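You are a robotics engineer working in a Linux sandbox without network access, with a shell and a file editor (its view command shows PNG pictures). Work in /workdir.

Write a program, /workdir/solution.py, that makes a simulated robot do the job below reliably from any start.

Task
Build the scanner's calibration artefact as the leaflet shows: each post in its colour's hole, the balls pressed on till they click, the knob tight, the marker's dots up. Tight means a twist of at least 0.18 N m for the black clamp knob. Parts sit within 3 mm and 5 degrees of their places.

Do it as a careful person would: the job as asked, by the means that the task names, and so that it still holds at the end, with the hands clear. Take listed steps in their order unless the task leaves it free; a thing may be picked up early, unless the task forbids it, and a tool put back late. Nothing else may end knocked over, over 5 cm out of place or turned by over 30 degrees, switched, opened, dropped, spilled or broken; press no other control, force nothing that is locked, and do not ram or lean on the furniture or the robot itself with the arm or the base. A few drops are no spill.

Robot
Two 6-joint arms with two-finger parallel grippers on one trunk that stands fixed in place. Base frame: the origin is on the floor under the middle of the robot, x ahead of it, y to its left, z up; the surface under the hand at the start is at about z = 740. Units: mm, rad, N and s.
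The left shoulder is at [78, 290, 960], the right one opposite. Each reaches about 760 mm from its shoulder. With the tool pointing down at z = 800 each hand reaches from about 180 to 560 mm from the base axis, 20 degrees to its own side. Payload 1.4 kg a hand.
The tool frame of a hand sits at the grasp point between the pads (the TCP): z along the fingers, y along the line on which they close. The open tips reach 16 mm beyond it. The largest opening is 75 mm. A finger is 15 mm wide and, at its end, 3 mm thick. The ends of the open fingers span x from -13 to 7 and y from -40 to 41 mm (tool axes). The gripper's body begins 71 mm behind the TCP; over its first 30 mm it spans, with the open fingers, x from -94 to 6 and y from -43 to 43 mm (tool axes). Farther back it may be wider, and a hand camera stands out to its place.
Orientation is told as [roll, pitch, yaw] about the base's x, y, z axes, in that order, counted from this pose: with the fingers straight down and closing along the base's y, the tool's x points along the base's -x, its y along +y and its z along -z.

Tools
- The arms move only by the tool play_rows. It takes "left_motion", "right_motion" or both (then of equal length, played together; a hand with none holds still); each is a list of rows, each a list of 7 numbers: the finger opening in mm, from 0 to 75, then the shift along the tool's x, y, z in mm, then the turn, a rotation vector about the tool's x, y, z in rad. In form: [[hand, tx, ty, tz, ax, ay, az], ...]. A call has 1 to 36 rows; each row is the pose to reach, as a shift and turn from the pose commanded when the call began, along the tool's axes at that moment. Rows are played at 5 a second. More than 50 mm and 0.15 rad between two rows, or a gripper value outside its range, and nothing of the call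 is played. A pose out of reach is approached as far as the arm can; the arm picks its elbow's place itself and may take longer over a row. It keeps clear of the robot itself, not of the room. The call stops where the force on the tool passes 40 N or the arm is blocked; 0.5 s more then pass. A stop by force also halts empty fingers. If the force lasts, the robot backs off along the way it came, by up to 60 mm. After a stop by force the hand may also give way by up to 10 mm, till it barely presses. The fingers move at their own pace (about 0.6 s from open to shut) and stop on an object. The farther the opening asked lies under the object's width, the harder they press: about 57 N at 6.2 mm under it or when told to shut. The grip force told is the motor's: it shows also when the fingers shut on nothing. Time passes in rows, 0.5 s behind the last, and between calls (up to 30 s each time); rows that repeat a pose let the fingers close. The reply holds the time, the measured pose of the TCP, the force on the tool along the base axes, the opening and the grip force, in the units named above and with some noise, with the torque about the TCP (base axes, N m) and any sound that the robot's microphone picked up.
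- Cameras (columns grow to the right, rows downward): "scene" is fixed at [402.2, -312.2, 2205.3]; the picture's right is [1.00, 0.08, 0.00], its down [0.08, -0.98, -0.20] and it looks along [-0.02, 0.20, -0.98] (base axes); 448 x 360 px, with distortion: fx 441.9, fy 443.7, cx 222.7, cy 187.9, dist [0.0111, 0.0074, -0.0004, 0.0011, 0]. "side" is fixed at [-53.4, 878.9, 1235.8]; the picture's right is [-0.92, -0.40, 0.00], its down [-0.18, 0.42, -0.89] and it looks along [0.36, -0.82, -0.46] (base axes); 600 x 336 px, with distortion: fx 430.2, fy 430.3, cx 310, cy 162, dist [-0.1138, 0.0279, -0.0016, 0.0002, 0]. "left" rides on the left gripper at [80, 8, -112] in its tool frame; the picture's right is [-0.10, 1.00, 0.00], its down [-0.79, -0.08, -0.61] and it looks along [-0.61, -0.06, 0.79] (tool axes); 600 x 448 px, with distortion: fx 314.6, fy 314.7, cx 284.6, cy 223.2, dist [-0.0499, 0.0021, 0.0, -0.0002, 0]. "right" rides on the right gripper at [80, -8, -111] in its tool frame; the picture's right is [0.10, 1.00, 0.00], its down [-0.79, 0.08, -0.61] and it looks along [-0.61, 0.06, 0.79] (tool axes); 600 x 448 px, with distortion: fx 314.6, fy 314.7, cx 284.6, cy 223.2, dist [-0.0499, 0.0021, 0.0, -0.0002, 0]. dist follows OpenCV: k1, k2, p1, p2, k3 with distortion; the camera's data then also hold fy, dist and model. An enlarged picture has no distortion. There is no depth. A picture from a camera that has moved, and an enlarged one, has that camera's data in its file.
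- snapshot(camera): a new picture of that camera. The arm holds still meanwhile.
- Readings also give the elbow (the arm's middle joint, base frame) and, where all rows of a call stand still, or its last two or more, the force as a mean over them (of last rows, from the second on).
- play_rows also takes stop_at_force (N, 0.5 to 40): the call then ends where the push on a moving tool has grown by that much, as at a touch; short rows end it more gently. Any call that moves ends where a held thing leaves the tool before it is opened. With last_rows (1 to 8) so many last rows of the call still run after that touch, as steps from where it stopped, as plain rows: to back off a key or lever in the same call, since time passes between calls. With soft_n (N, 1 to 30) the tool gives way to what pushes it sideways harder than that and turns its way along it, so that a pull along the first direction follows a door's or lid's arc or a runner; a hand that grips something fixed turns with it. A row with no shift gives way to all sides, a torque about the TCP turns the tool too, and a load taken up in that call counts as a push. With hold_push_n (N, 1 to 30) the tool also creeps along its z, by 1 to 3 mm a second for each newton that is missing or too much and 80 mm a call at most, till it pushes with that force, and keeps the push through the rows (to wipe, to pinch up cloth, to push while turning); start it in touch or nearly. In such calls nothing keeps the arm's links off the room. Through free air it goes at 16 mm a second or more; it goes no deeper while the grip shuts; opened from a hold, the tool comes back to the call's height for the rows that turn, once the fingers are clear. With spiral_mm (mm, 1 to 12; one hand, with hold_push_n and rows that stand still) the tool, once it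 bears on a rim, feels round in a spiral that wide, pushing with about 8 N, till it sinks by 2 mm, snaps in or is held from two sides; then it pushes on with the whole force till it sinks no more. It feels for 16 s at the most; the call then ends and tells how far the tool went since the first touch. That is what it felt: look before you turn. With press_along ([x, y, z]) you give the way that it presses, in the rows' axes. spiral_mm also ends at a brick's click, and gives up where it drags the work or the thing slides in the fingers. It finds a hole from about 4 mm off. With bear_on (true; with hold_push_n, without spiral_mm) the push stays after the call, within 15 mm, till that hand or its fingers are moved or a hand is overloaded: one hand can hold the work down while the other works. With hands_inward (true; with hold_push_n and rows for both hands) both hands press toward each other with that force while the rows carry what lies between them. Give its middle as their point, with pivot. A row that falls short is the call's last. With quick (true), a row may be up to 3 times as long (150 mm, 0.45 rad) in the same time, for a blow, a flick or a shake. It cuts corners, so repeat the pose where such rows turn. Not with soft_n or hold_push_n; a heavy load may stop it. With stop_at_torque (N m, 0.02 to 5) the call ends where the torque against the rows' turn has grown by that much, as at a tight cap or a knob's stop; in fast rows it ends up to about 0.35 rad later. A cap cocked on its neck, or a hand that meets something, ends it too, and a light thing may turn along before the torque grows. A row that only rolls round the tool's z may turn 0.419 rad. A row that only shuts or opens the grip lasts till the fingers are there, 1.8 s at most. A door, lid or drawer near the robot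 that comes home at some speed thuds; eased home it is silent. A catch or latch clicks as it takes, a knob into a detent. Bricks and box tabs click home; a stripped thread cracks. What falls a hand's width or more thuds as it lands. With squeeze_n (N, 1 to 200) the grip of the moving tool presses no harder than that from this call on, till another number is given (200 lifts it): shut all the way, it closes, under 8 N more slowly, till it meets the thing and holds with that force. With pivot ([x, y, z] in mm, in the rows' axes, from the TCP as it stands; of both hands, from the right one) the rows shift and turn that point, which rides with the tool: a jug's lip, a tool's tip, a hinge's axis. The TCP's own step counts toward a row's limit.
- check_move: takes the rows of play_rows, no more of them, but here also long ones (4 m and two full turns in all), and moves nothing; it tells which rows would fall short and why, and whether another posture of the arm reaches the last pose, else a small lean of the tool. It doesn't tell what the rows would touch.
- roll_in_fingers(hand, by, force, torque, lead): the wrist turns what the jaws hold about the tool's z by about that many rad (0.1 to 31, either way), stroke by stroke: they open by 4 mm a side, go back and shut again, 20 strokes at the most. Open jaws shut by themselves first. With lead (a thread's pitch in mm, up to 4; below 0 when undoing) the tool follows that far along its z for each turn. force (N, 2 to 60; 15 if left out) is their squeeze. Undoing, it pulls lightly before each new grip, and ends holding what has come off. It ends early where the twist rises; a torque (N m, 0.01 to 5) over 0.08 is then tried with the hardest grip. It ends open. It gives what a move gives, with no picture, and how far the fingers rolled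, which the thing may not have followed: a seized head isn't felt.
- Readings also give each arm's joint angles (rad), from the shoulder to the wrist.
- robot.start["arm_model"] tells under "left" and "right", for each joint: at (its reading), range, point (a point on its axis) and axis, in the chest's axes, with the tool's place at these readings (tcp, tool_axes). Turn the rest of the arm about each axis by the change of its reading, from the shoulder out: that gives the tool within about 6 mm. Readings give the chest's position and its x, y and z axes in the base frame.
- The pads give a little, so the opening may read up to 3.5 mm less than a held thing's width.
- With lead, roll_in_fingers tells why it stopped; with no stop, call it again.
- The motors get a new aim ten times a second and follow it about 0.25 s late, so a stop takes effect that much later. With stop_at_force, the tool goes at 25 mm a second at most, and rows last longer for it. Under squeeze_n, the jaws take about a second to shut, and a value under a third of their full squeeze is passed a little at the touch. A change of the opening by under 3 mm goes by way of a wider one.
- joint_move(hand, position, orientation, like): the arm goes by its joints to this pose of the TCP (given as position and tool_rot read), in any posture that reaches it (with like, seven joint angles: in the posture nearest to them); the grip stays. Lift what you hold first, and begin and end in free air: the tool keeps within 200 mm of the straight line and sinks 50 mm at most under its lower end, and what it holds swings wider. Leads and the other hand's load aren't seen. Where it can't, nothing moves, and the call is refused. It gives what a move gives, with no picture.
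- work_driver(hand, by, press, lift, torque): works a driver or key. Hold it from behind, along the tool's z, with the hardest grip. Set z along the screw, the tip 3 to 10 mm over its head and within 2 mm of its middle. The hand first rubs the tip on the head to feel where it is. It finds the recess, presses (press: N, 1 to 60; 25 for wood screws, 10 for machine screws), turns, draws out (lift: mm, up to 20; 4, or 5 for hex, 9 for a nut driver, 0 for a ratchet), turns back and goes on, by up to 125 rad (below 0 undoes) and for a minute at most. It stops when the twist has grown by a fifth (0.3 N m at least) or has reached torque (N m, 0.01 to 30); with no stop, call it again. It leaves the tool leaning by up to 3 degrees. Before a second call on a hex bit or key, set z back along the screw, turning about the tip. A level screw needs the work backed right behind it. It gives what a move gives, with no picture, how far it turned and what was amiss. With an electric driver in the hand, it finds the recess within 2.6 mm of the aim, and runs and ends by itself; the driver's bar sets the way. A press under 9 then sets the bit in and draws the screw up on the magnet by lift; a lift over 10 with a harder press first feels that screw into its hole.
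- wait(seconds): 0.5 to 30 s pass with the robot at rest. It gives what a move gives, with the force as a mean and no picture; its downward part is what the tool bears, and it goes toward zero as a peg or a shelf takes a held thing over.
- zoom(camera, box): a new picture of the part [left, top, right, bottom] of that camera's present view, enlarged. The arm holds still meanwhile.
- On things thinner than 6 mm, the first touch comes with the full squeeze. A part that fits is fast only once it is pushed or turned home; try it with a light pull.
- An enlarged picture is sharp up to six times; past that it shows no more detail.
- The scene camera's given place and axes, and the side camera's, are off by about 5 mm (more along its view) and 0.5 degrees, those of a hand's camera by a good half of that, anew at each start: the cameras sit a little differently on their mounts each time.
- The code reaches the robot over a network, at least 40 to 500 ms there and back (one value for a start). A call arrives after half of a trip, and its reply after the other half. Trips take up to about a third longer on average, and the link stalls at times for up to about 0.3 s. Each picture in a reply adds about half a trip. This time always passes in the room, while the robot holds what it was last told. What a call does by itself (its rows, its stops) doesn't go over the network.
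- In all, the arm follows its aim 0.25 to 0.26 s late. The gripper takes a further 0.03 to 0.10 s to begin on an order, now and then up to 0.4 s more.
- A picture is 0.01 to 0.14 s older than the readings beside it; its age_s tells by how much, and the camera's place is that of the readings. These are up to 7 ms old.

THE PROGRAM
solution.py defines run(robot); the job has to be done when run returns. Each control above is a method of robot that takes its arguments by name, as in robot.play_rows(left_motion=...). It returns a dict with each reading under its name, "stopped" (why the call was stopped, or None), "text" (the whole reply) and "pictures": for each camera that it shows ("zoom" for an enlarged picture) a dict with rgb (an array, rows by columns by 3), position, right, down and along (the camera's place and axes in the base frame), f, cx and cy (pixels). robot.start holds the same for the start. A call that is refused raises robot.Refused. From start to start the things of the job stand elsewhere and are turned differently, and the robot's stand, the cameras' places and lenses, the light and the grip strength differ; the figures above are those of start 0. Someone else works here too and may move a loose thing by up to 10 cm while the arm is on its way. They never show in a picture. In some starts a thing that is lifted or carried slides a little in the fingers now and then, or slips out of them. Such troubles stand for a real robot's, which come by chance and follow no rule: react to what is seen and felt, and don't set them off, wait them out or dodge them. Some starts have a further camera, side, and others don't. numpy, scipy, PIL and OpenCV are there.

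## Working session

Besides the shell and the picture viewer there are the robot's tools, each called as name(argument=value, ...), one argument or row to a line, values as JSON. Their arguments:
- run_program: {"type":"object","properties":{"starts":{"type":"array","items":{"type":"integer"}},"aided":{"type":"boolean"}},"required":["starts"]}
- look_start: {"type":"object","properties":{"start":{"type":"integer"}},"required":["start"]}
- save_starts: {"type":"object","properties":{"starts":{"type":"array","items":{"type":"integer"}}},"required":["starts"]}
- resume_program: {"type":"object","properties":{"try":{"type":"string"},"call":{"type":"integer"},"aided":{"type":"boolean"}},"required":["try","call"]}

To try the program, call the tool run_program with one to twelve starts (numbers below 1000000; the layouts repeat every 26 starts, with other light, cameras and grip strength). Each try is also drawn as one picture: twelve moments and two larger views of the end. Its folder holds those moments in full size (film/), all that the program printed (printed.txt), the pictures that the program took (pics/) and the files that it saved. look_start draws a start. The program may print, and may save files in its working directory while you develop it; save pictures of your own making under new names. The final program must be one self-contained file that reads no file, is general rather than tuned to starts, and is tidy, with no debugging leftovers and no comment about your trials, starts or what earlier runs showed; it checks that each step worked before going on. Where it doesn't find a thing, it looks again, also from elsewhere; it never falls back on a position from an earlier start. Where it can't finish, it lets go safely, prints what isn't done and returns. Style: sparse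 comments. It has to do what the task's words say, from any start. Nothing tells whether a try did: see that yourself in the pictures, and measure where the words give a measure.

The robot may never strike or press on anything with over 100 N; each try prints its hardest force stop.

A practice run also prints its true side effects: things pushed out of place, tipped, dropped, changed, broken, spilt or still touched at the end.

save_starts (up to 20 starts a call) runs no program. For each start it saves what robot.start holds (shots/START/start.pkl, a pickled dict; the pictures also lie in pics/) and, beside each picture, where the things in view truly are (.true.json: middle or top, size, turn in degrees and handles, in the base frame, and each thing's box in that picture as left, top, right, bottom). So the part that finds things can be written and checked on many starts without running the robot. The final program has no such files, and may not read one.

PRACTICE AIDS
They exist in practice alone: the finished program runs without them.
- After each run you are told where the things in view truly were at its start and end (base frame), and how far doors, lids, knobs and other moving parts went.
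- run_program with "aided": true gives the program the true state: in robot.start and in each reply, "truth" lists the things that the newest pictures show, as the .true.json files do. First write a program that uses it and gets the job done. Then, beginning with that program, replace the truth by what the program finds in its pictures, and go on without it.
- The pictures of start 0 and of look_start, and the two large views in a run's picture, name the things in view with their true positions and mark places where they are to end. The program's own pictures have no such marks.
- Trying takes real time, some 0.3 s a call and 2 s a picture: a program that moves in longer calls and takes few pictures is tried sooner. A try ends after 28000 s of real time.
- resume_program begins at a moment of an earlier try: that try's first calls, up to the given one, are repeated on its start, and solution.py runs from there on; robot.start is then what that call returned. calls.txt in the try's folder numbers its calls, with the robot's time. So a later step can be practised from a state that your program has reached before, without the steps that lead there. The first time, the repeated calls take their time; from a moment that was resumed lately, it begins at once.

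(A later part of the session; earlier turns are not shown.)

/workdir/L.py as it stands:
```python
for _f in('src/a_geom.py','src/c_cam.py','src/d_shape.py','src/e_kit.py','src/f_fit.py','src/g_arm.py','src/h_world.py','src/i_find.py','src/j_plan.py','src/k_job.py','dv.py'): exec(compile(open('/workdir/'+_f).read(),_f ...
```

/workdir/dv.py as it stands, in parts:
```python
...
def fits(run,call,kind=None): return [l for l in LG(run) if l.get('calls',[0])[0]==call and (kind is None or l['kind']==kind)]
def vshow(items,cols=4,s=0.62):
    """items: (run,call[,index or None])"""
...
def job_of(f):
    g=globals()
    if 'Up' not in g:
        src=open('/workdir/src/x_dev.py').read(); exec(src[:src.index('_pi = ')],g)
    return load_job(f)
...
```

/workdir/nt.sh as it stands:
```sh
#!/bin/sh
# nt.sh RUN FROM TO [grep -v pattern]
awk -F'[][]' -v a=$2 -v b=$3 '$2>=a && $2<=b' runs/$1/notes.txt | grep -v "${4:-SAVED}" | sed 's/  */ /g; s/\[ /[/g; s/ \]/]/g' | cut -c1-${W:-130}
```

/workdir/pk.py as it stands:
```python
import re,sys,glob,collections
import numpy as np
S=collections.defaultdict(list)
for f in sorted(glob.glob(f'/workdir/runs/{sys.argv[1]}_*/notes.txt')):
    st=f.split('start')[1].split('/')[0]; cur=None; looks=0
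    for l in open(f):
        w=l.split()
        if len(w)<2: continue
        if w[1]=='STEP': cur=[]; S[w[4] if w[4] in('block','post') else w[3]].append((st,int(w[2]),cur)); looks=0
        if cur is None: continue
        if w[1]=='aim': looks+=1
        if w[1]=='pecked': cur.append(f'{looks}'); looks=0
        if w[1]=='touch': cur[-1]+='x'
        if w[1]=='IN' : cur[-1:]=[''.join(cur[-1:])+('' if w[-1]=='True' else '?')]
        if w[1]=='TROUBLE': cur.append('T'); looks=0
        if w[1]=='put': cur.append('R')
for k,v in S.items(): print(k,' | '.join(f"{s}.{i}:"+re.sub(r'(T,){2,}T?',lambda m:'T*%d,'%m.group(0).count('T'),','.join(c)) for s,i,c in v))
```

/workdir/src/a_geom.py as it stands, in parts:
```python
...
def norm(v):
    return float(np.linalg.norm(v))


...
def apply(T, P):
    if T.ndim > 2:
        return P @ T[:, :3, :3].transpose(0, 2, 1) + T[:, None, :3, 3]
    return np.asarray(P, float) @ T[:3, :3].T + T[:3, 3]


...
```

```bash
cd /workdir && python3 pk.py 028; for s in 44; do grep -n "STEP\|TROUBLE\|FAILED" runs/028_start$s/notes.txt | cut -c1-140 | head -60; done
```

```text
block 26.0:T*2,3x,1x,1x,4 | 26.1:4x,3 | 26.2:4x,2 | 27.0:3 | 27.1:4 | 27.2:T*3,2 | 28.0:4x,3 | 28.1:3 | 28.2:3 | 29.0:2 | 29.1:3x,1x,2x,2x,1x,1x,3x,2x,3 | 29.2:3x,2x,2x,2x,2 | 30.0:R,3x,3 | 30.1:4 | 30.2:4 | 31.0:2x,2x,1x,3x,3x,3 | 31.1:3 | 31.2:3 | 35.0:T,4x,1x,4 | 35.1:R,T,R,4 | 35.2:4x,4x,1x,4x,3x,4x,R | 36.0:3 | 36.1:4x,2 | 36.2:2x,1 | 39.0:2 | 39.1:3 | 39.2:3 | 40.0:R,3 | 40.1:2 | 40.2:2 | 44.0:3 | 44.1:2 | 44.2:4 | 45.0:T,3x,2x,2 | 45.1:2 | 45.2:4x,4x,3x,4x,3x,2x,4x,2x,R
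knob 26.3:3 | 27.3:4 | 28.3:T,3x,3x,2x,1x,2x,2x,4x,2x,2x,4x,4x,4x,T,R,3x,R | 29.3:4,T | 30.3:4x,1 | 31.3:3 | 36.3:3 | 39.3:4x,4 | 40.3:4x,1x,1x,2x,2x,3x,2x,2x,2x,2x,3x,3x,T,4 | 44.3:3
marker 26.4:2 | 27.4:3x,2 | 28.4:2x,4x,3x,4?,4x,1x,4x,3x,R | 29.4:2 | 30.4:3 | 31.4:4 | 35.4:T,R,T,R,T,2 | 36.4:2 | 39.4:2x,1x,1 | 40.4:2 | 44.4:2 | 45.4:R,2x,2x,1x,3x,3x,R
post 26.5:2 | 26.6:2x,1x,1 | 26.7:2 | 26.8:2x,1x,1x,1 | 26.9:2x,1 | 27.5:2 | 27.6:2 | 27.7:2 | 27.8:2 | 27.9:2x,2x,1 | 28.5:2 | 28.6:2x,1x,1x,3x,1x,2x,1x,2x,2x,3 | 28.7:2 | 28.8:2x,2 | 28.9:2 | 29.5:2 | 29.6:T,2 | 29.7:2x,1 | 29.8:2 | 29.9:2 | 30.5:3x,2 | 30.6:2x,1x,1 | 30.7:3 | 30.8:2 | 30.9:2 | 31.5:2 | 31.6:2 | 31.7:2x,1 | 31.8:2 | 31.9:2x,2 | 35.5:2x,2 | 35.6:2x,1x,2x,2 | 35.7:2x,1x,1x,2x,2 | 35.8:2 | 35.9:4 | 36.5:2x,1x,1 | 36.6:2x,2x,2x,2 | 36.7:3 | 36.8:2 | 36.9:2 | 39.5:2 | 39.6:2 | 39.7:2x,1 | 39.8:2 | 39.9:2x,1 | 40.5:T*2,2 | 40.6:T,R,2 | 40.7:3x,1x,2x,1x,3x,2x,3x,2x,3x,2x,3x,R | 40.8:2 | 40.9:2x,1x,2x,1x,1 | 44.5:2 | 44.6:R,T*11, | 44.7:2x,1 | 44.8:2 | 44.9:3x,2x,3 | 45.5:2x,1x,2 | 45.6:4x,3x,1x,3x,4x,1x,4x,3x,2x,1x,1x,R | 45.7:3 | 45.8:R,3 | 45.9:2
ball 26.10:2 | 26.11:2 | 26.12:2 | 26.13:4 | 26.14:2 | 27.10:2 | 27.11:2 | 27.12:2 | 27.13:R,2 | 27.14:R,R,2 | 28.10:2 | 28.11:2 | 29.10:2 | 29.11:2 | 29.12:2 | 29.13:2 | 29.14: | 30.10:2 | 30.11:2 | 30.12:3 | 30.13:2 | 30.14:2 | 31.10:2 | 31.11:2 | 31.12:2 | 31.13:2 | 31.14:2 | 35.10:3 | 35.11: | 36.10:2 | 36.11:2 | 36.12:2 | 36.13:2 | 36.14:R,R,2 | 39.10:T,2 | 39.11:2 | 39.12:4 | 39.13:2 | 39.14:2 | 40.10: | 44.10:2 | 44.12:2 | 44.13:
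27:[41] STEP 0 grey block 5.40 min
56:[101] STEP 1 orange block 7.80 min
82:[144] STEP 2 green block 9.40 min
114:[190] STEP 3 knob 11.10 min
176:[290] STEP 4 marker 15.80 min
207:[323] STEP 5 red post 17.10 min
232:[360] STEP 6 red post 18.60 min
253:[392] TROUBLE Lost('no grip takes the red post to its place') [([394.0, 50.0, 775.0], -71.0, 0), ([372.0, -96.0, 748.0], 178.0, 90)]
263:[414] TROUBLE Lost('no grip takes the red post to its place') [([394.0, 50.0, 775.0], -71.0, 0), ([372.0, -96.0, 748.0], 178.0, 90)]
272:[436] TROUBLE Lost('no grip takes the red post to its place') [([394.0, 50.0, 775.0], -71.0, 0), ([372.0, -96.0, 748.0], 178.0, 90)]
283:[459] TROUBLE Lost('no grip takes the red post to its place') [([394.0, 50.0, 775.0], -71.0, 0), ([372.0, -96.0, 748.0], 178.0, 90)]
292:[481] TROUBLE Lost('no grip takes the red post to its place') [([394.0, 50.0, 775.0], -71.0, 0), ([372.0, -96.0, 748.0], 178.0, 90)]
302:[503] TROUBLE Lost('no grip takes the red post to its place') [([394.0, 50.0, 775.0], -71.0, 0), ([372.0, -96.0, 748.0], 178.0, 90)]
314:[527] TROUBLE Lost('no grip takes the red post to its place') [([394.0, 50.0, 775.0], -71.0, 0), ([372.0, -96.0, 748.0], 178.0, 90)]
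325:[551] TROUBLE Lost('no grip takes the red post to its place') [([394.0, 50.0, 775.0], -71.0, 0), ([372.0, -96.0, 748.0], 178.0, 90)]
334:[573] TROUBLE Lost('no grip takes the red post to its place') [([394.0, 50.0, 775.0], -71.0, 0), ([372.0, -96.0, 748.0], 178.0, 90)]
343:[595] TROUBLE Lost('no grip takes the red post to its place') [([394.0, 50.0, 775.0], -71.0, 0), ([372.0, -96.0, 748.0], 178.0, 90)]
354:[619] TROUBLE Lost('no grip takes the red post to its place') [([394.0, 50.0, 775.0], -71.0, 0), ([372.0, -96.0, 748.0], 178.0, 90)]
356:[620] FAILED 6 StepCap()
357:[625] STEP 7 yellow post 39.10 min
393:[671] STEP 8 yellow post 40.60 min
417:[708] STEP 9 blue post 41.60 min
470:[799] STEP 10 ball 44.50 min
498:[843] STEP 12 ball 45.80 min
530:[883] STEP 13 ball 46.80 min
```

```bash
cd /workdir && W=200 ./nt.sh 028_start44 360 414; ls runs/028_start44; ls runs/028_start44/pics | wc -l
```

```text
[360] base 0.75 [-0.74 -0.45 -0.6 -0.36 -0.08 0.1]
[360] PLACED 0.58 [1.32 0.27 -1.05 -0.08 -0.85 0.]
[360] STEP 6 red post 18.60 min
[360] plan red post 1.00 29.46 left False (array([520., 462., 748.]), 12)
[362] CREPT [0.88 0.61 0.52]
[362] sight red post 0.75 [-0.23 13.22 -3.65] [2.52 0.01 -0.54]
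[362] plan red post 1.00 31.62 left False (array([520., 475., 746.]), 3)
[364] CREPT [0.92 0.44 -0.04]
[364] sight red post 0.73 [-0.67 1.1 -0.09] [0.15 -0.01 0.23]
[368] CREPT [0.89 -0.18 0.64]
[368] sight red post 0.61 [-0.54 -2.48 0.97] [0.17 0. -0.2]
[368] around [-4.48 -3.89 -5.4 0.74 -0.25 -0.36] 176
[372] shut 14.60 [-3.06 -1.33 -1.71 0.59 -0.25 -0.3]
[374] CREPT [0.82 1.2 0.19]
[374] held 0.52 [-1.29 0.31 2.34 0.44 0.41 -0.]
[378] CREPT [0.86 0.09 1.12]
[378] held 0.53 [-0.15 -0.09 -0.05 -0.15 0.13 -0.]
[382] put down [365. -64. 748.] 0.00 [0. 0. 0.] 5.40
[385] plan red post 1.00 23.23 right True (array([366., -96., 748.]), -30)
[388] SYNC MOVED [-0.26 0.24 -0.88 0.52 -0.06 -0.09]
[390] ADRIFT [0.39 0.83 1.26 -1.62 -0.84 0.9]
[392] sight red post 0.70 [13.08 -17.45 -11.39] [-4.38 0.04 -2.33]
[392] plan red post -0.60 inf None True None
[392] TROUBLE Lost('no grip takes the red post to its place') [([394.0, 50.0, 775.0], -71.0, 0), ([372.0, -96.0, 748.0], 178.0, 90)]
[410] found red post [(0.62, [380.0, -109.0, 748.0], 0), (0.33, [383.0, -117.0, 766.0], 1)]
[410] found yellow post [(0.69, [488.0, 214.0, 788.0], 1), (0.63, [482.0, 365.0, 780.0], 1), (0.13, [480.0, 377.0, 751.0], 0)]
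[410] found blue post [(0.26, [485.0, 290.0, 795.0], 1), (0.14, [483.0, 306.0, 794.0], 1)]
[410] found ball [(0.71, [308.0, -303.0, 767.0], 1), (0.67, [471.0, -402.0, 765.0], 1), (0.38, [235.0, -318.0, 760.0], 1), (0.37, [583.0, -67.0, 760.0], 1), (0.36, [275.0, -129.0, 760.0], 1), (0.22, [
[410] plan red post 1.00 23.28 right True (array([380., -109., 748.]), -30)
[414] CREPT [1.44 -0.02 0.53]
[414] sight red post 0.70 [-1.92 -2.63 -9.8] [-1.89 0.08 0.73]
[414] plan red post -0.60 inf None True None
[414] TROUBLE Lost('no grip takes the red post to its place') [([394.0, 50.0, 775.0], -71.0, 0), ([372.0, -96.0, 748.0], 178.0, 90)]
cal.pkl
calls.txt
done0.pkl
done1.pkl
done10.pkl
done12.pkl
done2.pkl
done3.pkl
done4.pkl
done5.pkl
done7.pkl
done8.pkl
done9.pkl
film
film.png
log.pkl
notes.txt
pics
printed.txt
solution.py
trouble392.pkl
trouble414.pkl
trouble436.pkl
trouble459.pkl
trouble481.pkl
trouble503.pkl
trouble527.pkl
trouble551.pkl
trouble573.pkl
trouble595.pkl
trouble619.pkl
702
```

```bash
cd /workdir && cat dv.py | head -80; cat t44.py
```

```text
import json,glob,pickle,sys,os
from PIL import Image
def load(f):
    d=json.load(open(f[:-4]+'.json')); d['rgb']=np.array(Image.open(f).convert('RGB')); return View(d)
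def show(im,out='v/a.png',s=1):
    if s!=1: im=cv2.resize(im,None,fx=s,fy=s,interpolation=cv2.INTER_CUBIC)
    Image.fromarray(im).save(out)
def tile(ims,cols,out='v/a.png',s=1):
    h=max(i.shape[0] for i in ims);w=max(i.shape[1] for i in ims)
    W=np.zeros((h*((len(ims)+cols-1)//cols),w*min(cols,len(ims)),3),np.uint8)
    for j,i in enumerate(ims): W[(j//cols)*h:(j//cols)*h+i.shape[0],(j%cols)*w:(j%cols)*w+i.shape[1]]=i if i.ndim==3 else i[...,None]
    show(W,out,s)
np.set_printoptions(precision=2,suppress=True,linewidth=200)
def pic(f,cast=None):
    d=json.load(open(f[:-4]+'.json')); d['rgb']=np.array(Image.open(f).convert('RGB'))
    return Picture(d,colour_cast(d['rgb']) if cast is None else cast)
def draw(p,items,s=2,crop=None):
    im=cv2.resize(p.rgb,None,fx=s,fy=s,interpolation=cv2.INTER_CUBIC); allp=[]
    for shape,T,others,col in items:
        t=Trace(p,shape,T,others); allp.append(t.uv)
        for u in t.uv: cv2.circle(im,tuple(np.round(((u+.5)*s-.5)*16).astype(int)),14,col,-1,cv2.LINE_AA,4)
    if crop:
        c=np.vstack(allp).mean(0)*s; x,y=np.clip(c-crop/2,0,np.maximum(np.array(im.shape[1::-1])-crop,0)).astype(int); im=im[y:y+crop,x:x+crop]
    return im
def rpy(T): return np.degrees(Rotation.from_matrix(T[:3,:3]).as_euler('xyz'))
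from scipy.spatial import cKDTree
def refine(make,par,data,sigma,rounds=3,loose=2.0):
    """data: list of [picture,T,others,guess]; refines the shape parameters in par (dict)."""
    names=list(par)
    for it in range(rounds):
        sh=make(**par); shk=[make(**{**par,k:par[k]+0.01}) for k in names]
        A=np.eye(len(names))/loose**2;b=np.zeros(len(names));sup=[]
        for d in data:
            p,T,oth=d[:3]
            f=Fit([p],sh,T if len(d)<4 else d[3],sigma,oth,search=0 if len(d)<4 else 4); d[1]=f.T; sup.append(f.support)
            t=Trace(p,sh,f.T,oth)
            if len(t.P)<10: continue
            off,st=t.peaks(max(3,1.5*t.scale)); w=st*np.exp(-.5*(off/max(1.5,0.8*t.scale))**2); i=w.argmax(1); e=np.arange(len(i)); r=off[e,i]; w=w[e,i]**2
            Jp=np.array([((p.pixel(apply(f.moved(x),t.P))-t.uv)*t.normal).sum(1)/x.sum() for x in np.diag([.01]*3+[1e-4]*3)]).T
            Js=[]
            for s in shk:
                k=Trace(p,s,f.T,oth); dist,j=cKDTree(k.P).query(t.P); Js.append(np.where(dist<0.05,((k.uv[j]-t.uv)*t.normal).sum(1)/0.01,0))
            J=np.c_[np.array(Js).T,Jp]; Hh=J.T@(J*w[:,None]); g=J.T@(w*r); n=len(names); Hh[n:,n:]+=f.prior
            if len(d)>3: g[n:]-=f.prior@gap(f.guess@f.middle,f.T@f.middle)
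            K=Hh[:n,n:]@np.linalg.inv(Hh[n:,n:]); A+=Hh[:n,:n]-K@Hh[n:,:n]; b+=g[:n]-K@g[n:]
        dx=np.linalg.solve(A,b); par={k:float(par[k]+x) for k,x in zip(names,dx)}
        print(round(np.mean(sup),3),{k:round(v,2) for k,v in par.items()})
    print('sd',np.sqrt(np.diag(np.linalg.inv(A))))
    return par
COL=[(220,0,0),(0,140,0),(0,0,255),(200,120,0),(160,0,160),(0,160,160),(90,90,90)]
def plot(series,w=420,h=260,title='',dots=True):
    im=np.full((h,w,3),255,np.uint8); S=[np.c_[np.arange(len(s)),s] if np.ndim(s)==1 else np.asarray(s) for s in series]
    a=np.vstack(S); lo,hi=a.min(0),a.max(0); hi=np.maximum(hi,lo+1e-6)
    f=lambda p:np.c_[40+(p[:,0]-lo[0])/(hi[0]-lo[0])*(w-50),h-20-(p[:,1]-lo[1])/(hi[1]-lo[1])*(h-40)].round().astype(np.int32)
    for y in np.linspace(lo[1],hi[1],5):
        v=f(np.array([[lo[0],y]]))[0,1]; cv2.line(im,(40,v),(w,v),(220,220,220)); cv2.putText(im,'%.3g'%y,(0,v+4),0,.35,(0,0,0))
    for x in np.linspace(lo[0],hi[0],5):
        u=f(np.array([[x,lo[1]]]))[0,0]; cv2.line(im,(u,20),(u,h-20),(220,220,220)); cv2.putText(im,'%.3g'%x,(u-14,h-5),0,.35,(0,0,0))
    for s,c in zip(S,COL*5):
        P=f(s); cv2.polylines(im,[P],False,c,1,cv2.LINE_AA)
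        if dots:
            for p in P: cv2.circle(im,tuple(p),1,c,-1)
    cv2.putText(im,title,(45,13),0,.45,(0,0,0)); return im
def lp(l):
    return Picture(l['pic'],l['pic']['cast'])
def logs(run,*tags): return [l for l in pickle.load(open(f'runs/{run}/log.pkl','rb')) if not tags or l['tag'] in tags]
def hid(l): return [(hand_shape(round(l['width'])),inv(l['mount']))]
def sv(n):
    d=pickle.load(open(f'sv/{n}.pkl','rb')); p=Picture(d,d['cast']); p.truth=d['truth']; return p
SV=[0,1,2,3,4,5,7,8,9,10,12,13,14,15,18,19]
def u8(a): return np.clip(a,0,255).astype(np.uint8)
def ortho(v,x0,x1,y0,y1,z,s=1):
    ys,xs=np.mgrid[x1:x0:-1/s,y1:y0:-1/s]; P=np.dstack([ys,xs,np.full(xs.shape,z)]); uv=v.pixel(apply(inv(v.T),P))
    return u8(sample(v.rgb,uv)*v.inside(uv)[...,None])
def overlay(p,things,s=1):
    im=u8(cv2.resize(p.rgb,None,fx=s,fy=s,interpolation=cv2.INTER_CUBIC))
    for t in things:
        tr=Trace(p,t.shape,inv(p.T)@t.T,(),2.5)
        for u in tr.uv: cv2.circle(im,tuple(np.round(((u+.5)*s-.5)*16).astype(int)),8,(255,0,255),-1,cv2.LINE_AA,4)
    return im
exec(open('L.py').read())
import time
NAMES = {'artefact base': 'base', 'long post': 'blue post', 'medium post': 'yellow post', 'short post': 'red post', 'large step block': 'grey block',
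         'medium step block': 'orange block', 'small step block': 'green block', 'dot marker block': 'marker', 'reference ball': 'ball', 'black clamp knob': 'knob'}
class R: start=pickle.load(open('shots/0/start.pkl','rb'))
def layout(n,rng):
    F=found(n); job=Job.__new__(Job); job.fixed,job.base,job.loose,job.built,job.held=F[:3],F[3],F[4:],[],None
    tr=json.load(open(f'shots/{n}/pics/000_scene.true.json'))['things']
    for t in tr:
        if t['name']=='reference ball' and t['tilt']>30:
            b=min([p for p in job.loose if p.kind=='ball'],key=lambda p:norm(p.middle-t['centre'])); a=rng.uniform(0,6.28); k=np.radians(t['tilt'])
            b.T=pointed(shifted(b.T,(t['centre'][2]+1.5-b.middle[2])*UP),rz(a)@[np.sin(k),0,-np.cos(k)])
    job.arms=[Arm(R,h) for h in HANDS]
    for a in job.arms:
        a.offset=rng.normal(0,1,6)*[.008,.008,.008,.055,.02,.045]; q=ik(a.hand,pose([380,170*SIDE[a.hand],800],DOWN))[0]
        a.shift=fk(a.hand,q)[:3,3]-fk(a.hand,q+a.offset)[:3,3]+rng.normal(0,1,3)*[7,5,1]
    return job
def dry(n,seed):
    rng=np.random.default_rng(seed*100+n); job=layout(n,rng); out=[]; t0=time.time()
    for step in STEPS:
        s=''
        for k in range(3):
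            m=job.make_way(step)
            if not m: break
            s+=f"[{m.part.kind} {m.arm.hand[0]}{m.cost:.0f}/{np.degrees(lean_of(m.part.T@m.grip)):.0f}]"; m.part.T=m.target; m.part.set_aside=True
        for k in range(5):
            m=job.plan(step,[p for p in job.loose if p.kind==step.kind],10+5*k)
            if not m: s+='FAIL'; m=None; break
            S=m.part.T@m.grip; s+=f"{m.arm.hand[0]}{m.cost:.0f}/{np.degrees(lean_of(S)):.0f}"+(f"w{m.width}" if m.width!=opening(step.kind) else '')
            if m.target is None: break
            s+=f"~{np.degrees(lean_of(m.target@m.grip)):.0f}{'u' if m.target[2,2]>.9 else 'L'}>"; m.part.T=m.target
        part=m.part if m else [p for p in job.loose if p.kind==step.kind][0]
        if not m or k or m.cost>9 or 'w' in s or '[' in s: out.append(f"{len(job.built)}:{step.kind[:3]} {s}")
        job.loose.remove(part); job.built.append(step)
    print(n,f'{time.time()-t0:.0f}s',' '.join(out),flush=True)
if __name__=='__main__':
    for n in [int(a) for a in sys.argv[2:]] or SV: dry(n,int(sys.argv[1]))
```

```bash
cd /workdir && sed -n 80,140p dv.py; cat src/f_fit.py | sed -n 95,193p
```

```text
    return im
def found(n): return [Thing(k,T) for k,T in pickle.load(open(f'sv/found{n}.pkl','rb'))]
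def fpic(run,l,i=0):
    p=pic(picfile(run,l['calls'][i]),l['cast']); p.T=l['cam']; return p
@functools.lru_cache(None)
def picmap(run):
    calls=[int(x.split()[0]) for x in open(f'runs/{run}/calls.txt') if x.split()[-1] in('snapshot','zoom')]
    fs=sorted([f for f in glob.glob(f'runs/{run}/pics/*.png') if '/000_' not in f],key=lambda f:int(f.split('/')[-1].split('_')[0]))
    return dict(zip(calls[::-1],fs[::-1]))
def picfile(run,call): return picmap(run)[call]
def fshape(name,n,w=0):
    if name=='hand': return hand_shape(round(w))
    if name!='asm': return SHAPES[name]
    S=list(SHAPES['base'].solids)
    for st in DEVSTEPS:
        if len(S)>=n: break
        S+=[s.moved(st.T[:3,3]) for s in SHAPES[st.kind].solids]
    return Shape(S)
def fothers(l): return [(fshape(k,n,w),T) for k,T,n,w in l['others']]
def fshow(run,l,i=0,s=1,X=None):
    p=fpic(run,l,i); im=draw(p,[(fshape(l['kind'],l['n']),l['X'] if X is None else X,fothers(l),(255,0,255))],s); cv2.putText(im,f"{l['calls'][i]} {l['support']:.2f}",(4,18),0,.6,(255,0,0),2); return im
DEVSTEPS=STEPS
LG=functools.lru_cache(None)(logs)
def fits(run,call,kind=None): return [l for l in LG(run) if l.get('calls',[0])[0]==call and (kind is None or l['kind']==kind)]
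def vshow(items,cols=4,s=0.62):
    """items: (run,call[,index or None])"""
    ims=[]
    for run,call,*k in items:
        run=run if '_' in run else '024_start'+run; F=fits(run,call); k=k[0] if k else 'best'
        if F and k is not None: ims.append(fshow(run,max(F,key=lambda l:l['support']) if k=='best' else F[k]))
        else:
            im=load(picfile(run,call)).rgb.copy(); cv2.putText(im,str(call),(4,18),0,.6,(255,0,0),2); ims.append(im)
    tile([u8(255*(i/255.)**0.7) for i in ims],cols,s=s)
def job_of(f):
    g=globals()
    if 'Up' not in g:
        src=open('/workdir/src/x_dev.py').read(); exec(src[:src.index('_pi = ')],g)
    return load_job(f)
note=lambda *a:None
        normal = tangent[:, ::-1] * [1, -1]
        sign = ((picture.pixel(apply(T, self.P + 0.1 * across[keep])) - self.uv) * normal).sum(1)
        self.normal = normal * np.sign(sign)[:, None]
        self.outer = self.sides[0] != self.sides[1]

    def colour_terms(self):
        for name in set(self.sides[0]) | set(self.sides[1]):
            sign = (self.sides[1] == name) * 1.0 - (self.sides[0] == name)
            if name and sign.any():
                yield name, sign

    def shifts(self, reach):
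        """Score of each shift of the whole trace in the picture, and those shifts."""
        stride = max(1.0, reach / 20)
        axis = np.arange(-reach, reach + 0.1, stride)
        grid = np.stack(np.meshgrid(axis, axis), -1).reshape(-1, 2)
        blur = max(stride, 0.7 * self.scale, 1.0)
        pick = slice(None, None, 1 + len(self.uv) // 160)
        uv, n = self.uv[pick, None] + grid, self.normal[pick]
        double = np.c_[n[:, 0] ** 2 - n[:, 1] ** 2, 2 * n[:, 0] * n[:, 1]]
        score = (sample(cv2.GaussianBlur(self.picture.grain(), (0, 0), blur), uv) * double[:, None]).sum((0, 2))
        for name, sign in self.colour_terms():
            image = cv2.GaussianBlur(self.picture.cue(name), (0, 0), blur * 0.7)
            d = 1.5 * blur * n[:, None]
            score += 0.7 * sign[pick] @ (sample(image, uv + d) - sample(image, uv - d))
        return score / len(n), grid

    def peaks(self, reach, count=4):
        """Offsets and strengths of the best edges found across each point."""
        t = np.arange(-int(reach) - 4, int(reach) + 5.0)
        uv = self.uv[:, None] + t[:, None] * self.normal[:, None]
        line = sample(self.picture.vivid, uv)
        slope = np.sqrt((((line[:, 2:] - line[:, :-2]) / 2) ** 2).mean(-1))[:, 2:-2]
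        hint = np.zeros(slope.shape)
        for name, sign in self.colour_terms():
            m = sample(self.picture.cue(name), uv)
            hint += np.maximum(sign[:, None] * (m[:, 6:] - m[:, :-6]), -1.0 * (name != "pale"))
        floor = 1.0 + 0.012 * line.mean(-1)[:, 3:-3]
        strength = slope / (slope + floor) * np.where(self.outer[:, None], 0.55 + 0.45 * np.clip(hint * 1.5, -1, 1), 0.7)
        a, b, c = slope[:, :-2], slope[:, 1:-1], slope[:, 2:]
        strength = np.where((b > a) & (b >= c), strength[:, 1:-1], 0)
        offset = t[4:-4] + 0.5 * (a - c) / np.minimum(a - 2 * b + c, -1e-6)
        best = np.argsort(-strength, 1)[:, :count]
        return np.take_along_axis(offset, best, 1).clip(-reach - 1, reach + 1), np.take_along_axis(strength, best, 1)


class Fit:
    """The pose of a shape in a camera's axes, drawn from a guess to the edges in its pictures.

    sigma is the guess's doubt (shift and turn, along the shape's axes, about its middle); others hide it.
    """

    def __init__(self, pictures, shape, guess, sigma, others=(), search=0.0):
        self.pictures, self.shape, self.others = pictures, shape, others
        self.middle = pose(shape.middle)
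        self.guess, self.T = guess, guess
        self.prior = np.diag(np.asarray(sigma, float) ** -2) if np.ndim(sigma) == 1 else np.linalg.inv(sigma)
        self.support, self.count, self.info = 0.0, 0, self.prior
        if search:
            self.shift(search)
        for reach in (3.0, 1.5, 0.6, 0.0):
            self.settle(reach)

    def shift(self, search):
        trace = Trace(self.pictures[0], self.shape, self.T, self.others)
        if len(trace.P) > 8:
            reach = search * trace.scale
            score, grid = trace.shifts(reach)
            d = grid[np.argmax(score - 0.03 * (grid ** 2).sum(1) / reach ** 2)]
            mid = trace.uv.mean(0)
            self.T = pose(R=swing(trace.picture.ray(mid), trace.picture.ray(mid + d))) @ self.T

    def moved(self, x):
        return self.T @ self.middle @ twist(x) @ inv(self.middle)

    def settle(self, reach):
        rows = []
        for picture in self.pictures:
            trace = Trace(picture, self.shape, self.T, self.others)
            if len(trace.P) > 3:
                slopes = [((picture.pixel(apply(self.moved(x), trace.P)) - trace.uv) * trace.normal).sum(1) / x.sum()
                          for x in np.diag([0.01] * 3 + [1e-4] * 3)]
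                pixels = max(reach * trace.scale, 2.5)
                rows.append((np.array(slopes).T, *trace.peaks(pixels), np.full(len(trace.P), pixels)))
        if not rows:
            self.support, self.count = 0.0, 0
            return
        J, offset, strength, pixels = (np.concatenate(r) for r in zip(*rows))
        away = gap(self.guess @ self.middle, self.T @ self.middle)
        x, each = np.zeros(6), np.arange(len(J))
        for share in (0.8, 0.6, 0.45, 0.35, 0.3, 0.3):
            spread = share * pixels
            weight = strength * np.exp(-0.5 * ((offset - (J @ x)[:, None]) / spread[:, None]) ** 2)
            best = weight.argmax(1)
            w = weight[each, best] ** 2 / spread ** 2 * 0.5
            self.info = J.T @ (J * w[:, None]) + self.prior
            x = np.linalg.solve(self.info, J.T @ (w * offset[each, best]) - self.prior @ away)
        self.T = self.moved(x)
        self.support, self.count = float(weight[each, best].mean()), len(J)
```

```bash
cd /workdir && cat > /tmp/a.py <<'EOF'
exec(open('L.py').read())
vshow([('028_start44',c) for c in (368,378,392,414,436,459)],3,0.7)
for c in (392,414,436):
    for l in fits('028_start44',c):
        W=l['cam']@l['X']; print(c,l['kind'],round(l['support'],2),apply(W,l['middle']),'cam',l['cam'][:3,3], 'dist',norm(apply(l['X'],l['middle'])))
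j=job_of('028_start44/trouble392')
for a in j.arms: print(a.hand,np.degrees(a.offset),a.shift,len(j.eyes[a].sightings))
EOF
python3 /tmp/a.py; W=200 ./nt.sh 028_start44 0 41
```

```text
392 red post 0.65 [ 378.41 -112.47  739.95] cam [362.68 -75.67 954.14] dist 217.89060562853888
392 red post 0.7 [ 378.5  -113.05  738.6 ] cam [362.68 -75.67 954.14] dist 219.32377711093983
414 red post 0.7 [ 377.96 -111.98  739.61] cam [374.49 -90.94 952.94] dist 214.3894862982665
414 red post 0.7 [ 377.97 -112.    739.06] cam [374.49 -90.94 952.94] dist 214.93647130911893
436 red post 0.73 [ 376.93 -112.13  740.39] cam [372.42 -90.14 954.04] dist 214.82422128730468
436 red post 0.73 [ 376.94 -112.15  740.03] cam [372.42 -90.14 954.04] dist 215.18674795419548
left [-0.04 -0.93  0.68  1.81  0.44  1.93] [ 13.32 -10.94  -4.81] 25
right [ 0.59 -0.15  0.12  0.08  2.44 -0.57] [  4.69 -11.81  -1.91] 5
[15] found grey block [(0.5, [312.0, 437.0, 747.0], 1), (0.18, [291.0, 425.0, 748.0], 1)]
[15] found orange block [(0.61, [566.0, 195.0, 753.0], 1), (0.21, [591.0, 194.0, 746.0], 1)]
[15] found green block [(0.77, [351.0, -101.0, 746.0], 1), (0.2, [354.0, -125.0, 746.0], 1)]
[15] found knob [(0.58, [525.0, 291.0, 761.0], 1), (0.2, [198.0, -496.0, 754.0], 1)]
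[15] found marker [(0.69, [331.0, -204.0, 759.0], 1), (0.15, [288.0, 70.0, 778.0], -1)]
[15] found red post [(0.57, [520.0, 462.0, 748.0], 0), (0.55, [583.0, 288.0, 766.0], 1), (0.49, [520.0, 463.0, 766.0], 1)]
[15] found yellow post [(0.69, [488.0, 215.0, 788.0], 1), (0.62, [482.0, 365.0, 780.0], 1), (0.22, [575.0, 210.0, 748.0], 0)]
[15] found blue post [(0.25, [485.0, 290.0, 795.0], 1), (0.09, [440.0, -11.0, 812.0], 1)]
[15] found ball [(0.73, [308.0, -303.0, 767.0], 1), (0.68, [471.0, -402.0, 766.0], 1), (0.4, [235.0, -318.0, 760.0], 1), (0.36, [585.0, -65.0, 760.0], 1), (0.36, [274.0, -129.0, 760.0], 1), (0.14, [32
[19] calibrate left base 0.81 396 [4.5 0.34 3.92 0.84 0.82 -2.05]
[21] calibrate left base 0.86 381 [1.11 2.2 1.02 0.7 -0.26 -0.05]
[23] CREPT [-0.47 0.79 -0.22]
[23] calibrate left base 0.80 413 [1.78 -2.81 -2.72 -0.63 0.25 -0.12]
[25] CREPT [-0.68 0.44 -0.18]
[25] calibrate left beige tray 0.74 196 [-0.08 8.16 -2.43 3.48 -1.18 -0.3]
[27] calibrate left beige tray 0.72 204 [2.17 6.56 -1.47 2.99 -1.12 -0.15]
[27] offsets [-0.66 -0.99 0.53 1.86 -0.07 1.44] [12.09 -12.15 -4.75]
[33] CREPT [-0.69 0.04 0.28]
[33] calibrate right base 0.83 388 [9.73 -18.49 3.47 -1.76 -2.29 -0.78]
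[35] CREPT [-0.73 0.13 0.4]
[35] calibrate right base 0.75 408 [2.3 -0.13 -3.21 -0.06 0.24 0.05]
[37] calibrate right base 0.87 338 [-2.13 -1.33 4.11 -0.26 -0.19 -0.01]
[39] calibrate right blue tray 0.83 159 [-8.75 -8.59 -4.03 -2.75 1.04 0.18]
[41] calibrate right blue tray 0.76 177 [-5.47 -5.23 -5.82 -2.85 1.27 0.03]
[41] offsets [0.59 -0.15 0.12 0.08 2.44 -0.57] [4.69 -11.81 -1.91]
[41] STEP 0 grey block 5.40 min
[41] plan grey block 1.00 2.17 left True (array([312., 437., 747.]), -2)
```

View /workdir/v/a.png

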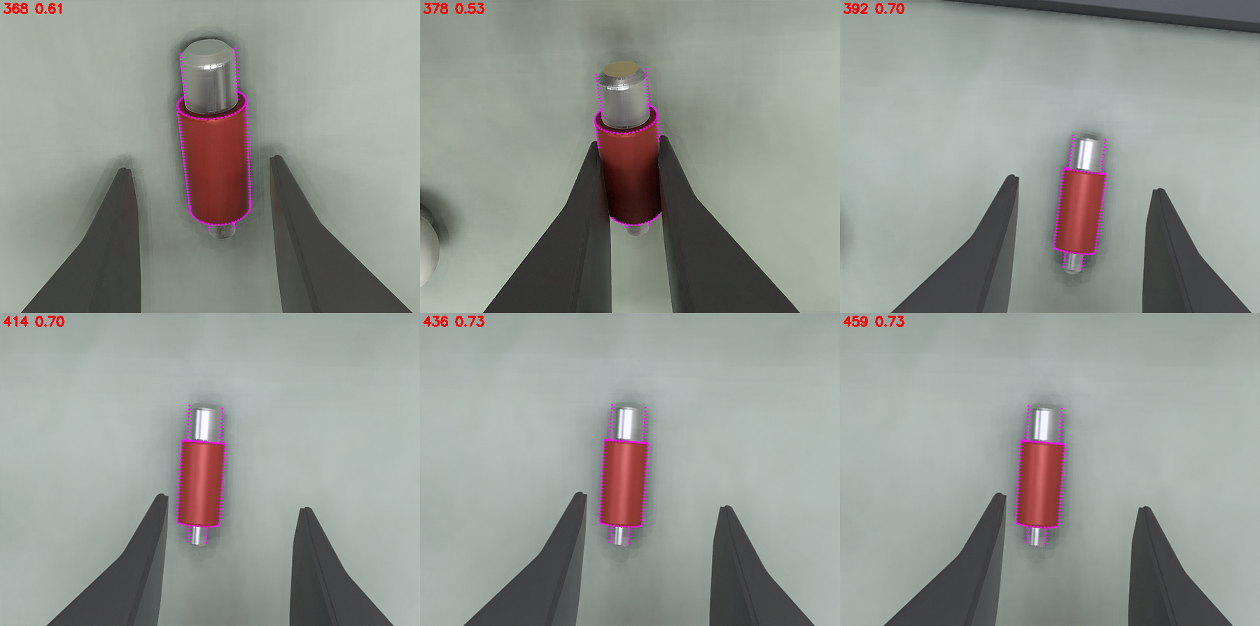

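```bash
cd /workdir && sed -n 1,173p src/i_find.py
```

```text
# Finding the kit in a picture from above.

def stitch(whole, tiles):
    """One large picture without distortion, from a camera's picture and its enlargements."""
    f = float(np.median([tile.f[0] for tile in tiles]))
    corners = np.vstack([tile.ray([[0, 0], tile.size - 1])[:, :2] * f for tile in tiles])
    low, high = corners.min(0).round(), corners.max(0).round()
    uv = np.dstack(np.meshgrid(np.arange(low[0], high[0]), np.arange(low[1], high[1])))
    rays = np.dstack([uv / f, np.ones(uv.shape[:2])])
    coarse = sample(whole.rgb, whole.pixel(rays)).astype(np.float32)
    total, weights = 1e-3 * coarse, np.full(uv.shape[:2], 1e-3)
    for tile in tiles:
        at = tile.pixel(rays)
        weight = np.clip(np.minimum(at, tile.size - 1 - at).min(-1), 0, 8)
        part = cv2.remap(tile.rgb, *np.float32(at).transpose(2, 0, 1), cv2.INTER_CUBIC, borderMode=cv2.BORDER_REPLICATE)
        plain = (weight > 0) & (part.max(-1) < 245) & (coarse.max(-1) < 245)
        gain = np.median(coarse[plain].mean(-1) / (part[plain].mean(-1) + 1e-3)) if plain.any() else 1.0
        total, weights = total + part * (gain * weight)[..., None], weights + weight
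    rgb = np.float32(total / weights[..., None])
    return dict(rgb=rgb, gain=160 / np.median(rgb[weights > 1]), f=f, cx=-low[0], cy=-low[1],
                position=whole.T[:3, 3], right=whole.T[:3, 0], down=whole.T[:3, 1], along=whole.T[:3, 2])


class Chart:
    """A picture redrawn as a map of the plane at height z; columns are x, rows are y."""

    def __init__(self, picture, z, step):
        self.z, self.step = z, step
        self.xy = np.dstack(np.meshgrid(np.arange(120, 800, step), np.arange(-720, 720, step)))
        P = apply(inv(picture.T), np.dstack([self.xy, np.full(self.xy.shape[:2], z)]))
        uv = picture.pixel(P)
        self.seen = np.float32(picture.inside(uv) & (P[..., 2] > 0))
        rgb = sample(cv2.GaussianBlur(picture.smooth, (0, 0), 0.3 * step), uv)
        self.flat = Picture(dict(rgb=rgb, gain=picture.gain, f=1, cx=0, cy=0, position=UP,
                                 right=(1, 0, 0), down=(0, 1, 0), along=UP), picture.cast)
        self.grain = cv2.GaussianBlur(self.flat.grain() * self.seen[..., None], (0, 0), 0.7)

    def match(self, shape, T):
        """How well the shape, posed as T above the origin, fits at each point of the map."""
        n = int(np.abs(apply(T, shape.skin)[:, :2]).max() / self.step) + 4
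        eye = apply(inv(T), [0, 0, 1e4])
        P, _, across, _ = shape.edges(eye, self.step)
        P, across = apply(T, P), unit((across @ T[:3, :3].T)[:, :2])
        low = P[:, 2] < self.z + 25
        kernel = np.zeros((2 * n + 1, 2 * n + 1, 2), np.float32)
        double = np.c_[across[:, 0] ** 2 - across[:, 1] ** 2, 2 * across[:, 0] * across[:, 1]]
        np.add.at(kernel, tuple((P[low, 1::-1] / self.step + n).round().astype(int).T), double[low] / low.sum())
        heat = sum(cv2.filter2D(self.grain[..., k], -1, kernel[..., k]) for k in (0, 1))
        cells = np.dstack([*np.meshgrid(*[np.arange(-n, n + 1) * self.step] * 2), np.full(kernel.shape[:2], self.z)])
        names = shape.colours(eye, apply(inv(T), cells.reshape(-1, 3)))[1]
        colours = set(names) - {""}
        for name in colours:
            mask = np.float32(names == name).reshape(kernel.shape[:2])
            rim = cv2.dilate(mask, np.ones((7, 7))) - cv2.dilate(mask, np.ones((3, 3)))
            kernel = mask / mask.sum() - 0.5 * rim / max(rim.sum(), 1)
            heat += cv2.filter2D(self.flat.colour(name) * self.seen, -1, kernel) / len(colours)
        return heat


def likeness(picture, shape, T, others=()):
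    """How well the picture shows the shape's colours at pose T (camera axes), where no other thing explains them."""
    uv = picture.pixel(apply(T, shape.skin))
    uv = np.dstack(np.meshgrid(*np.linspace(uv.min(0), uv.max(0), 40).T)).reshape(-1, 2)
    uv = uv[picture.inside(uv)]
    if not len(uv):
        return 0.0
    rays, back = picture.ray(uv), inv(T)
    t, names = shape.colours(back[:3, 3], apply(back, rays))
    news = np.ones(len(uv))
    for other, S in others:
        depth, behind = other.colours(inv(S)[:3, 3], apply(inv(S), rays))
        news[behind == names] = 0.3
        names[depth < t] = ""
    shares = [(sample(picture.colour(name), uv[None])[0] * news)[names == name].mean()
              for name in set(names) - {""} if (names == name).sum() > 12]
    return float(np.mean(shares)) if shares else 0.0


def ground(things, P, solids=None):
    """Height of whatever lies under the points; solids=1 leaves out what stands up from a plate."""
    z = np.full(len(P), TABLE_Z)
    for thing in things:
        back = inv(thing.T)
        eye = apply(back, [*P[:, :2].mean(0), 1e5])
        for solid in thing.shape.solids[:solids]:
            enter, leave = solid.cut(eye, apply(back, P * [1, 1, 0]) - eye)
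            z = np.where(enter < leave, np.maximum(z, 1e5 * (1 - enter)), z)
    return z


def resting(kind, R, xy, supports):
    """The pose of a part, turned by R, with its middle over xy and lying on the supports."""
    shape = SHAPES[kind]
    P = (shape.skin - shape.middle) @ R.T
    foot = np.array([*xy, 0.0])
    if is_round(kind):
        z = ground(supports, foot + circle(np.zeros(3), UP, 5, 5, 8)[0], 1)
        foot[2] = np.median(z)
    else:
        sole = P[P[:, 2] < P[:, 2].min() + 1]
        sole = np.vstack([sole * k for k in (1, 0.85, 0.7, 0.5, 0.3)])
        A = np.c_[sole[:, :2], np.ones(len(sole))]
        a, b, foot[2] = optimize.linprog([0, 0, 1], -A, -ground(supports, sole + foot), bounds=(None, None)).x
        R = swing(UP, [-a, -b, 1]) @ R
    return pose(foot - P[:, 2].min() * UP - R @ shape.middle, R)


def doubt(T, shift, lift, tilt, spin):
    """Covariance of a pose that is sure to these amounts along and about the room's axes."""
    R = np.kron(np.eye(2), T[:3, :3])
    return R.T @ np.diag(np.square([shift, shift, lift, tilt, tilt, spin])) @ R


def peaks(heat, count, apart):
    heat, found = heat.copy(), []
    for _ in range(count):
        row, column = np.unravel_index(heat.argmax(), heat.shape)
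        found.append((row, column))
        cv2.circle(heat, (int(column), int(row)), int(apart), -9.0, -1)
    return found


def find(picture, kind, count, known, rests=None):
    """The likeliest things of a kind in a picture, with their scores; known things hide or carry them."""
    shape, camera = SHAPES[kind], inv(picture.T)
    loose = family(kind) in RESTS
    step, pitch = (1.5, 10) if loose else (3.0, 2)
    others = [(t.shape, camera @ t.T) for t in known]
    supports = [t for t in known if family(t.kind) in ("tray", "base")]
    found = []
    for R in rests or [np.eye(3)]:
        if loose:
            T = resting(kind, R, (0, 0), [])
            z = 4 + (apply(T, shape.middle)[2] if is_round(kind) else apply(T, shape.skin)[:, 2].max())
        else:
            T = pose([0, 0, TABLE_Z + PLATE * (kind == "base")])
            z = apply(T, shape.middle)[2]
        span = {"base": (0, 360), "tray": (-30, 30), "leaflet": (-30, 30)}.get(family(kind), (0, 180))
        yaws = np.radians(np.arange(*span, pitch + (kind == "base")))
        if is_round(kind) and abs(R[2, 2]) > 0.99:
            yaws = yaws[:1]
        chart = Chart(picture, z, step)
        heat, best = np.full(chart.seen.shape, -9.0, np.float32), np.zeros(chart.seen.shape)
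        for yaw in yaws:
            here = chart.match(shape, pose(R=rz(yaw)) @ T)
            best[here > heat], heat = yaw, np.maximum(heat, here)
        if loose:
            P = np.dstack([chart.xy, np.full(heat.shape, z)]).reshape(-1, 3)
            for t in known:
                if t.kind == "leaflet":
                    back = inv(t.T)
                    heat[np.isfinite(t.shape.first_hit(apply(back, picture.T[:3, 3]), apply(back, P))[0]).reshape(heat.shape)] = -9
        for cell in peaks(heat, count + (6 if loose else 1), 20 / step):
            flips = (0, np.pi) if loose and len(yaws) > 1 and abs(R[2, 2]) < 0.99 else (0,)
            tall = family(kind) == "post" and len(yaws) == 1
            slant = (picture.T[:2, 3] - chart.xy[cell]) / (picture.T[2, 3] - z)
            for flip, rise in itertools.product(flips, (-20, 0, 20) if tall else (0,)):
                turned, xy = rz(best[cell] + flip) @ R, chart.xy[cell] + rise * slant
                S = resting(kind, turned, xy, supports) if loose else pose([*xy, T[2, 3]], turned)
                for search in (8 if tall else 4, 0):
                    fit = Fit([picture], shape, camera @ S, doubt(S, 8, 0.5, 0.01, 0.15), others, search)
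                    S = picture.T @ fit.T
                    if loose:
                        S = resting(kind, rz(turn_of(S[:3, :3] @ turned.T)[2]) @ turned, apply(S, shape.middle)[:2], supports)
                odds = 1.0 if R[2, 2] > 0.99 or family(kind) == "post" else 0.75
                found.append((odds * fit.support * likeness(picture, shape, fit.T, others), Thing(kind, S)))
    kept = []
    for score, thing in sorted(found, key=lambda f: -f[0]):
        if all(norm(thing.middle - t.middle) > 16 for _, t in kept):
            kept.append((score, thing))
    return kept
```

```bash
cd /workdir && grep -h "TROUBLE" runs/028_*/notes.txt | sed 's/^\[[0-9]*\] //' | cut -d')' -f1 | sort | uniq -c | sort -rn; grep -n "TROUBLE\|FAILED" runs/028_start{26,27,28,29,35,39,40,45}/notes.txt | cut -c1-150
```

```text
     11 TROUBLE Lost('no grip takes the red post to its place'
      3 TROUBLE Trouble('the fingers missed the red post'
      3 TROUBLE Trouble('the arm fell short'
      2 TROUBLE Trouble('the marker is far from its place'
      2 TROUBLE Trouble('the knob does not go in'
      1 TROUBLE Trouble('the knob does not get tight'
      1 TROUBLE Trouble('the fingers missed the grey block'
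      1 TROUBLE Trouble('the fingers missed the green block'
      1 TROUBLE Trouble('the fingers missed the ball'
      1 TROUBLE Trouble('stopped in row 11 (right hand
      1 TROUBLE Lost('the orange block is not where it was'
      1 TROUBLE Lost('the marker is not where it was'
      1 TROUBLE Lost('the knob is not where it was'
      1 TROUBLE Lost('the grey block is not where it was'
      1 TROUBLE Lost('the green block has slipped out'
runs/028_start26/notes.txt:33:[48] TROUBLE Trouble('the arm fell short') [([233.0, 290.0, 754.0], -177.0, 0)]
runs/028_start26/notes.txt:39:[57] TROUBLE Trouble('the arm fell short') [([233.0, 290.0, 754.0], -177.0, 0)]
runs/028_start27/notes.txt:115:[162] TROUBLE Trouble('the fingers missed the green block') [([543.0, -9.0, 746.0], 172.0, 0)]
runs/028_start27/notes.txt:127:[181] TROUBLE Trouble('stopped in row 11 (right hand): the held thing left the tool; the commanded pose is now the meas
runs/028_start27/notes.txt:129:[184] TROUBLE Lost('the green block has slipped out') [([505.0, -33.0, 746.0], -178.0, 0)]
runs/028_start28/notes.txt:152:[247] TROUBLE Lost('the knob is not where it was') [([611.0, 375.0, 752.0], -29.0, 0)]
runs/028_start28/notes.txt:356:[554] TROUBLE Trouble('the knob does not go in') [([521.0, 53.0, 827.0], -46.0, 1)]
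runs/028_start28/notes.txt:385:[597] FAILED 3 StepCap()
runs/028_start28/notes.txt:524:[869] FAILED 4 StepCap()
runs/028_start29/notes.txt:443:[680] TROUBLE Trouble('the knob does not get tight') [([465.0, -73.0, 810.0], -102.0, 0)]
runs/028_start29/notes.txt:476:[738] FAILED 3 StepCap()
runs/028_start29/notes.txt:539:[835] TROUBLE Trouble('the arm fell short') [([186.0, 206.0, 766.0], 76.0, 0), ([425.0, 34.0, 775.0], 49.0, 0)]
runs/028_start35/notes.txt:40:[49] TROUBLE Trouble('the fingers missed the grey block') [([350.0, 238.0, 754.0], 79.0, 0)]
runs/028_start35/notes.txt:134:[238] TROUBLE Lost('the orange block is not where it was') [([366.0, 153.0, 746.0], -26.0, 0)]
runs/028_start35/notes.txt:333:[623] FAILED 2 StepCap()
runs/028_start35/notes.txt:352:[652] TROUBLE Trouble('the marker is far from its place') [([496.0, 3.0, 794.0], 83.0, 1)]
runs/028_start35/notes.txt:376:[690] TROUBLE Trouble('the marker is far from its place') [([484.0, 3.0, 811.0], 81.0, 88)]
runs/028_start35/notes.txt:390:[714] TROUBLE Lost('the marker is not where it was') [([319.0, -38.0, 751.0], 135.0, 0)]
runs/028_start39/notes.txt:473:[666] TROUBLE Trouble('the fingers missed the ball') [([294.0, -129.0, 758.0], 73.0, 0), ([447.0, -418.0, 766.0], -151.
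runs/028_start40/notes.txt:286:[452] TROUBLE Trouble('the knob does not go in') [([541.0, -121.0, 823.0], 96.0, 2)]
runs/028_start40/notes.txt:337:[550] FAILED 3 StepCap()
runs/028_start40/notes.txt:373:[610] TROUBLE Trouble('the fingers missed the red post') [([649.0, 6.0, 766.0], -24.0, 0), ([419.0, 380.0, 748.0], -1.0
runs/028_start40/notes.txt:382:[632] TROUBLE Trouble('the fingers missed the red post') [([649.0, 6.0, 766.0], -24.0, 0), ([419.0, 380.0, 748.0], -1.0
runs/028_start40/notes.txt:423:[695] TROUBLE Trouble('the fingers missed the red post') [([513.0, -10.0, 775.0], 0.0, 0), ([425.0, 376.0, 748.0], -4.0
runs/028_start40/notes.txt:607:[1020] FAILED 7 StepCap()
runs/028_start45/notes.txt:32:[49] TROUBLE Lost('the grey block is not where it was') [([439.0, 505.0, 746.0], 156.0, 0)]
runs/028_start45/notes.txt:309:[460] FAILED 2 StepCap()
runs/028_start45/notes.txt:405:[733] FAILED 4 StepCap()
runs/028_start45/notes.txt:612:[1081] FAILED 6 StepCap()
```

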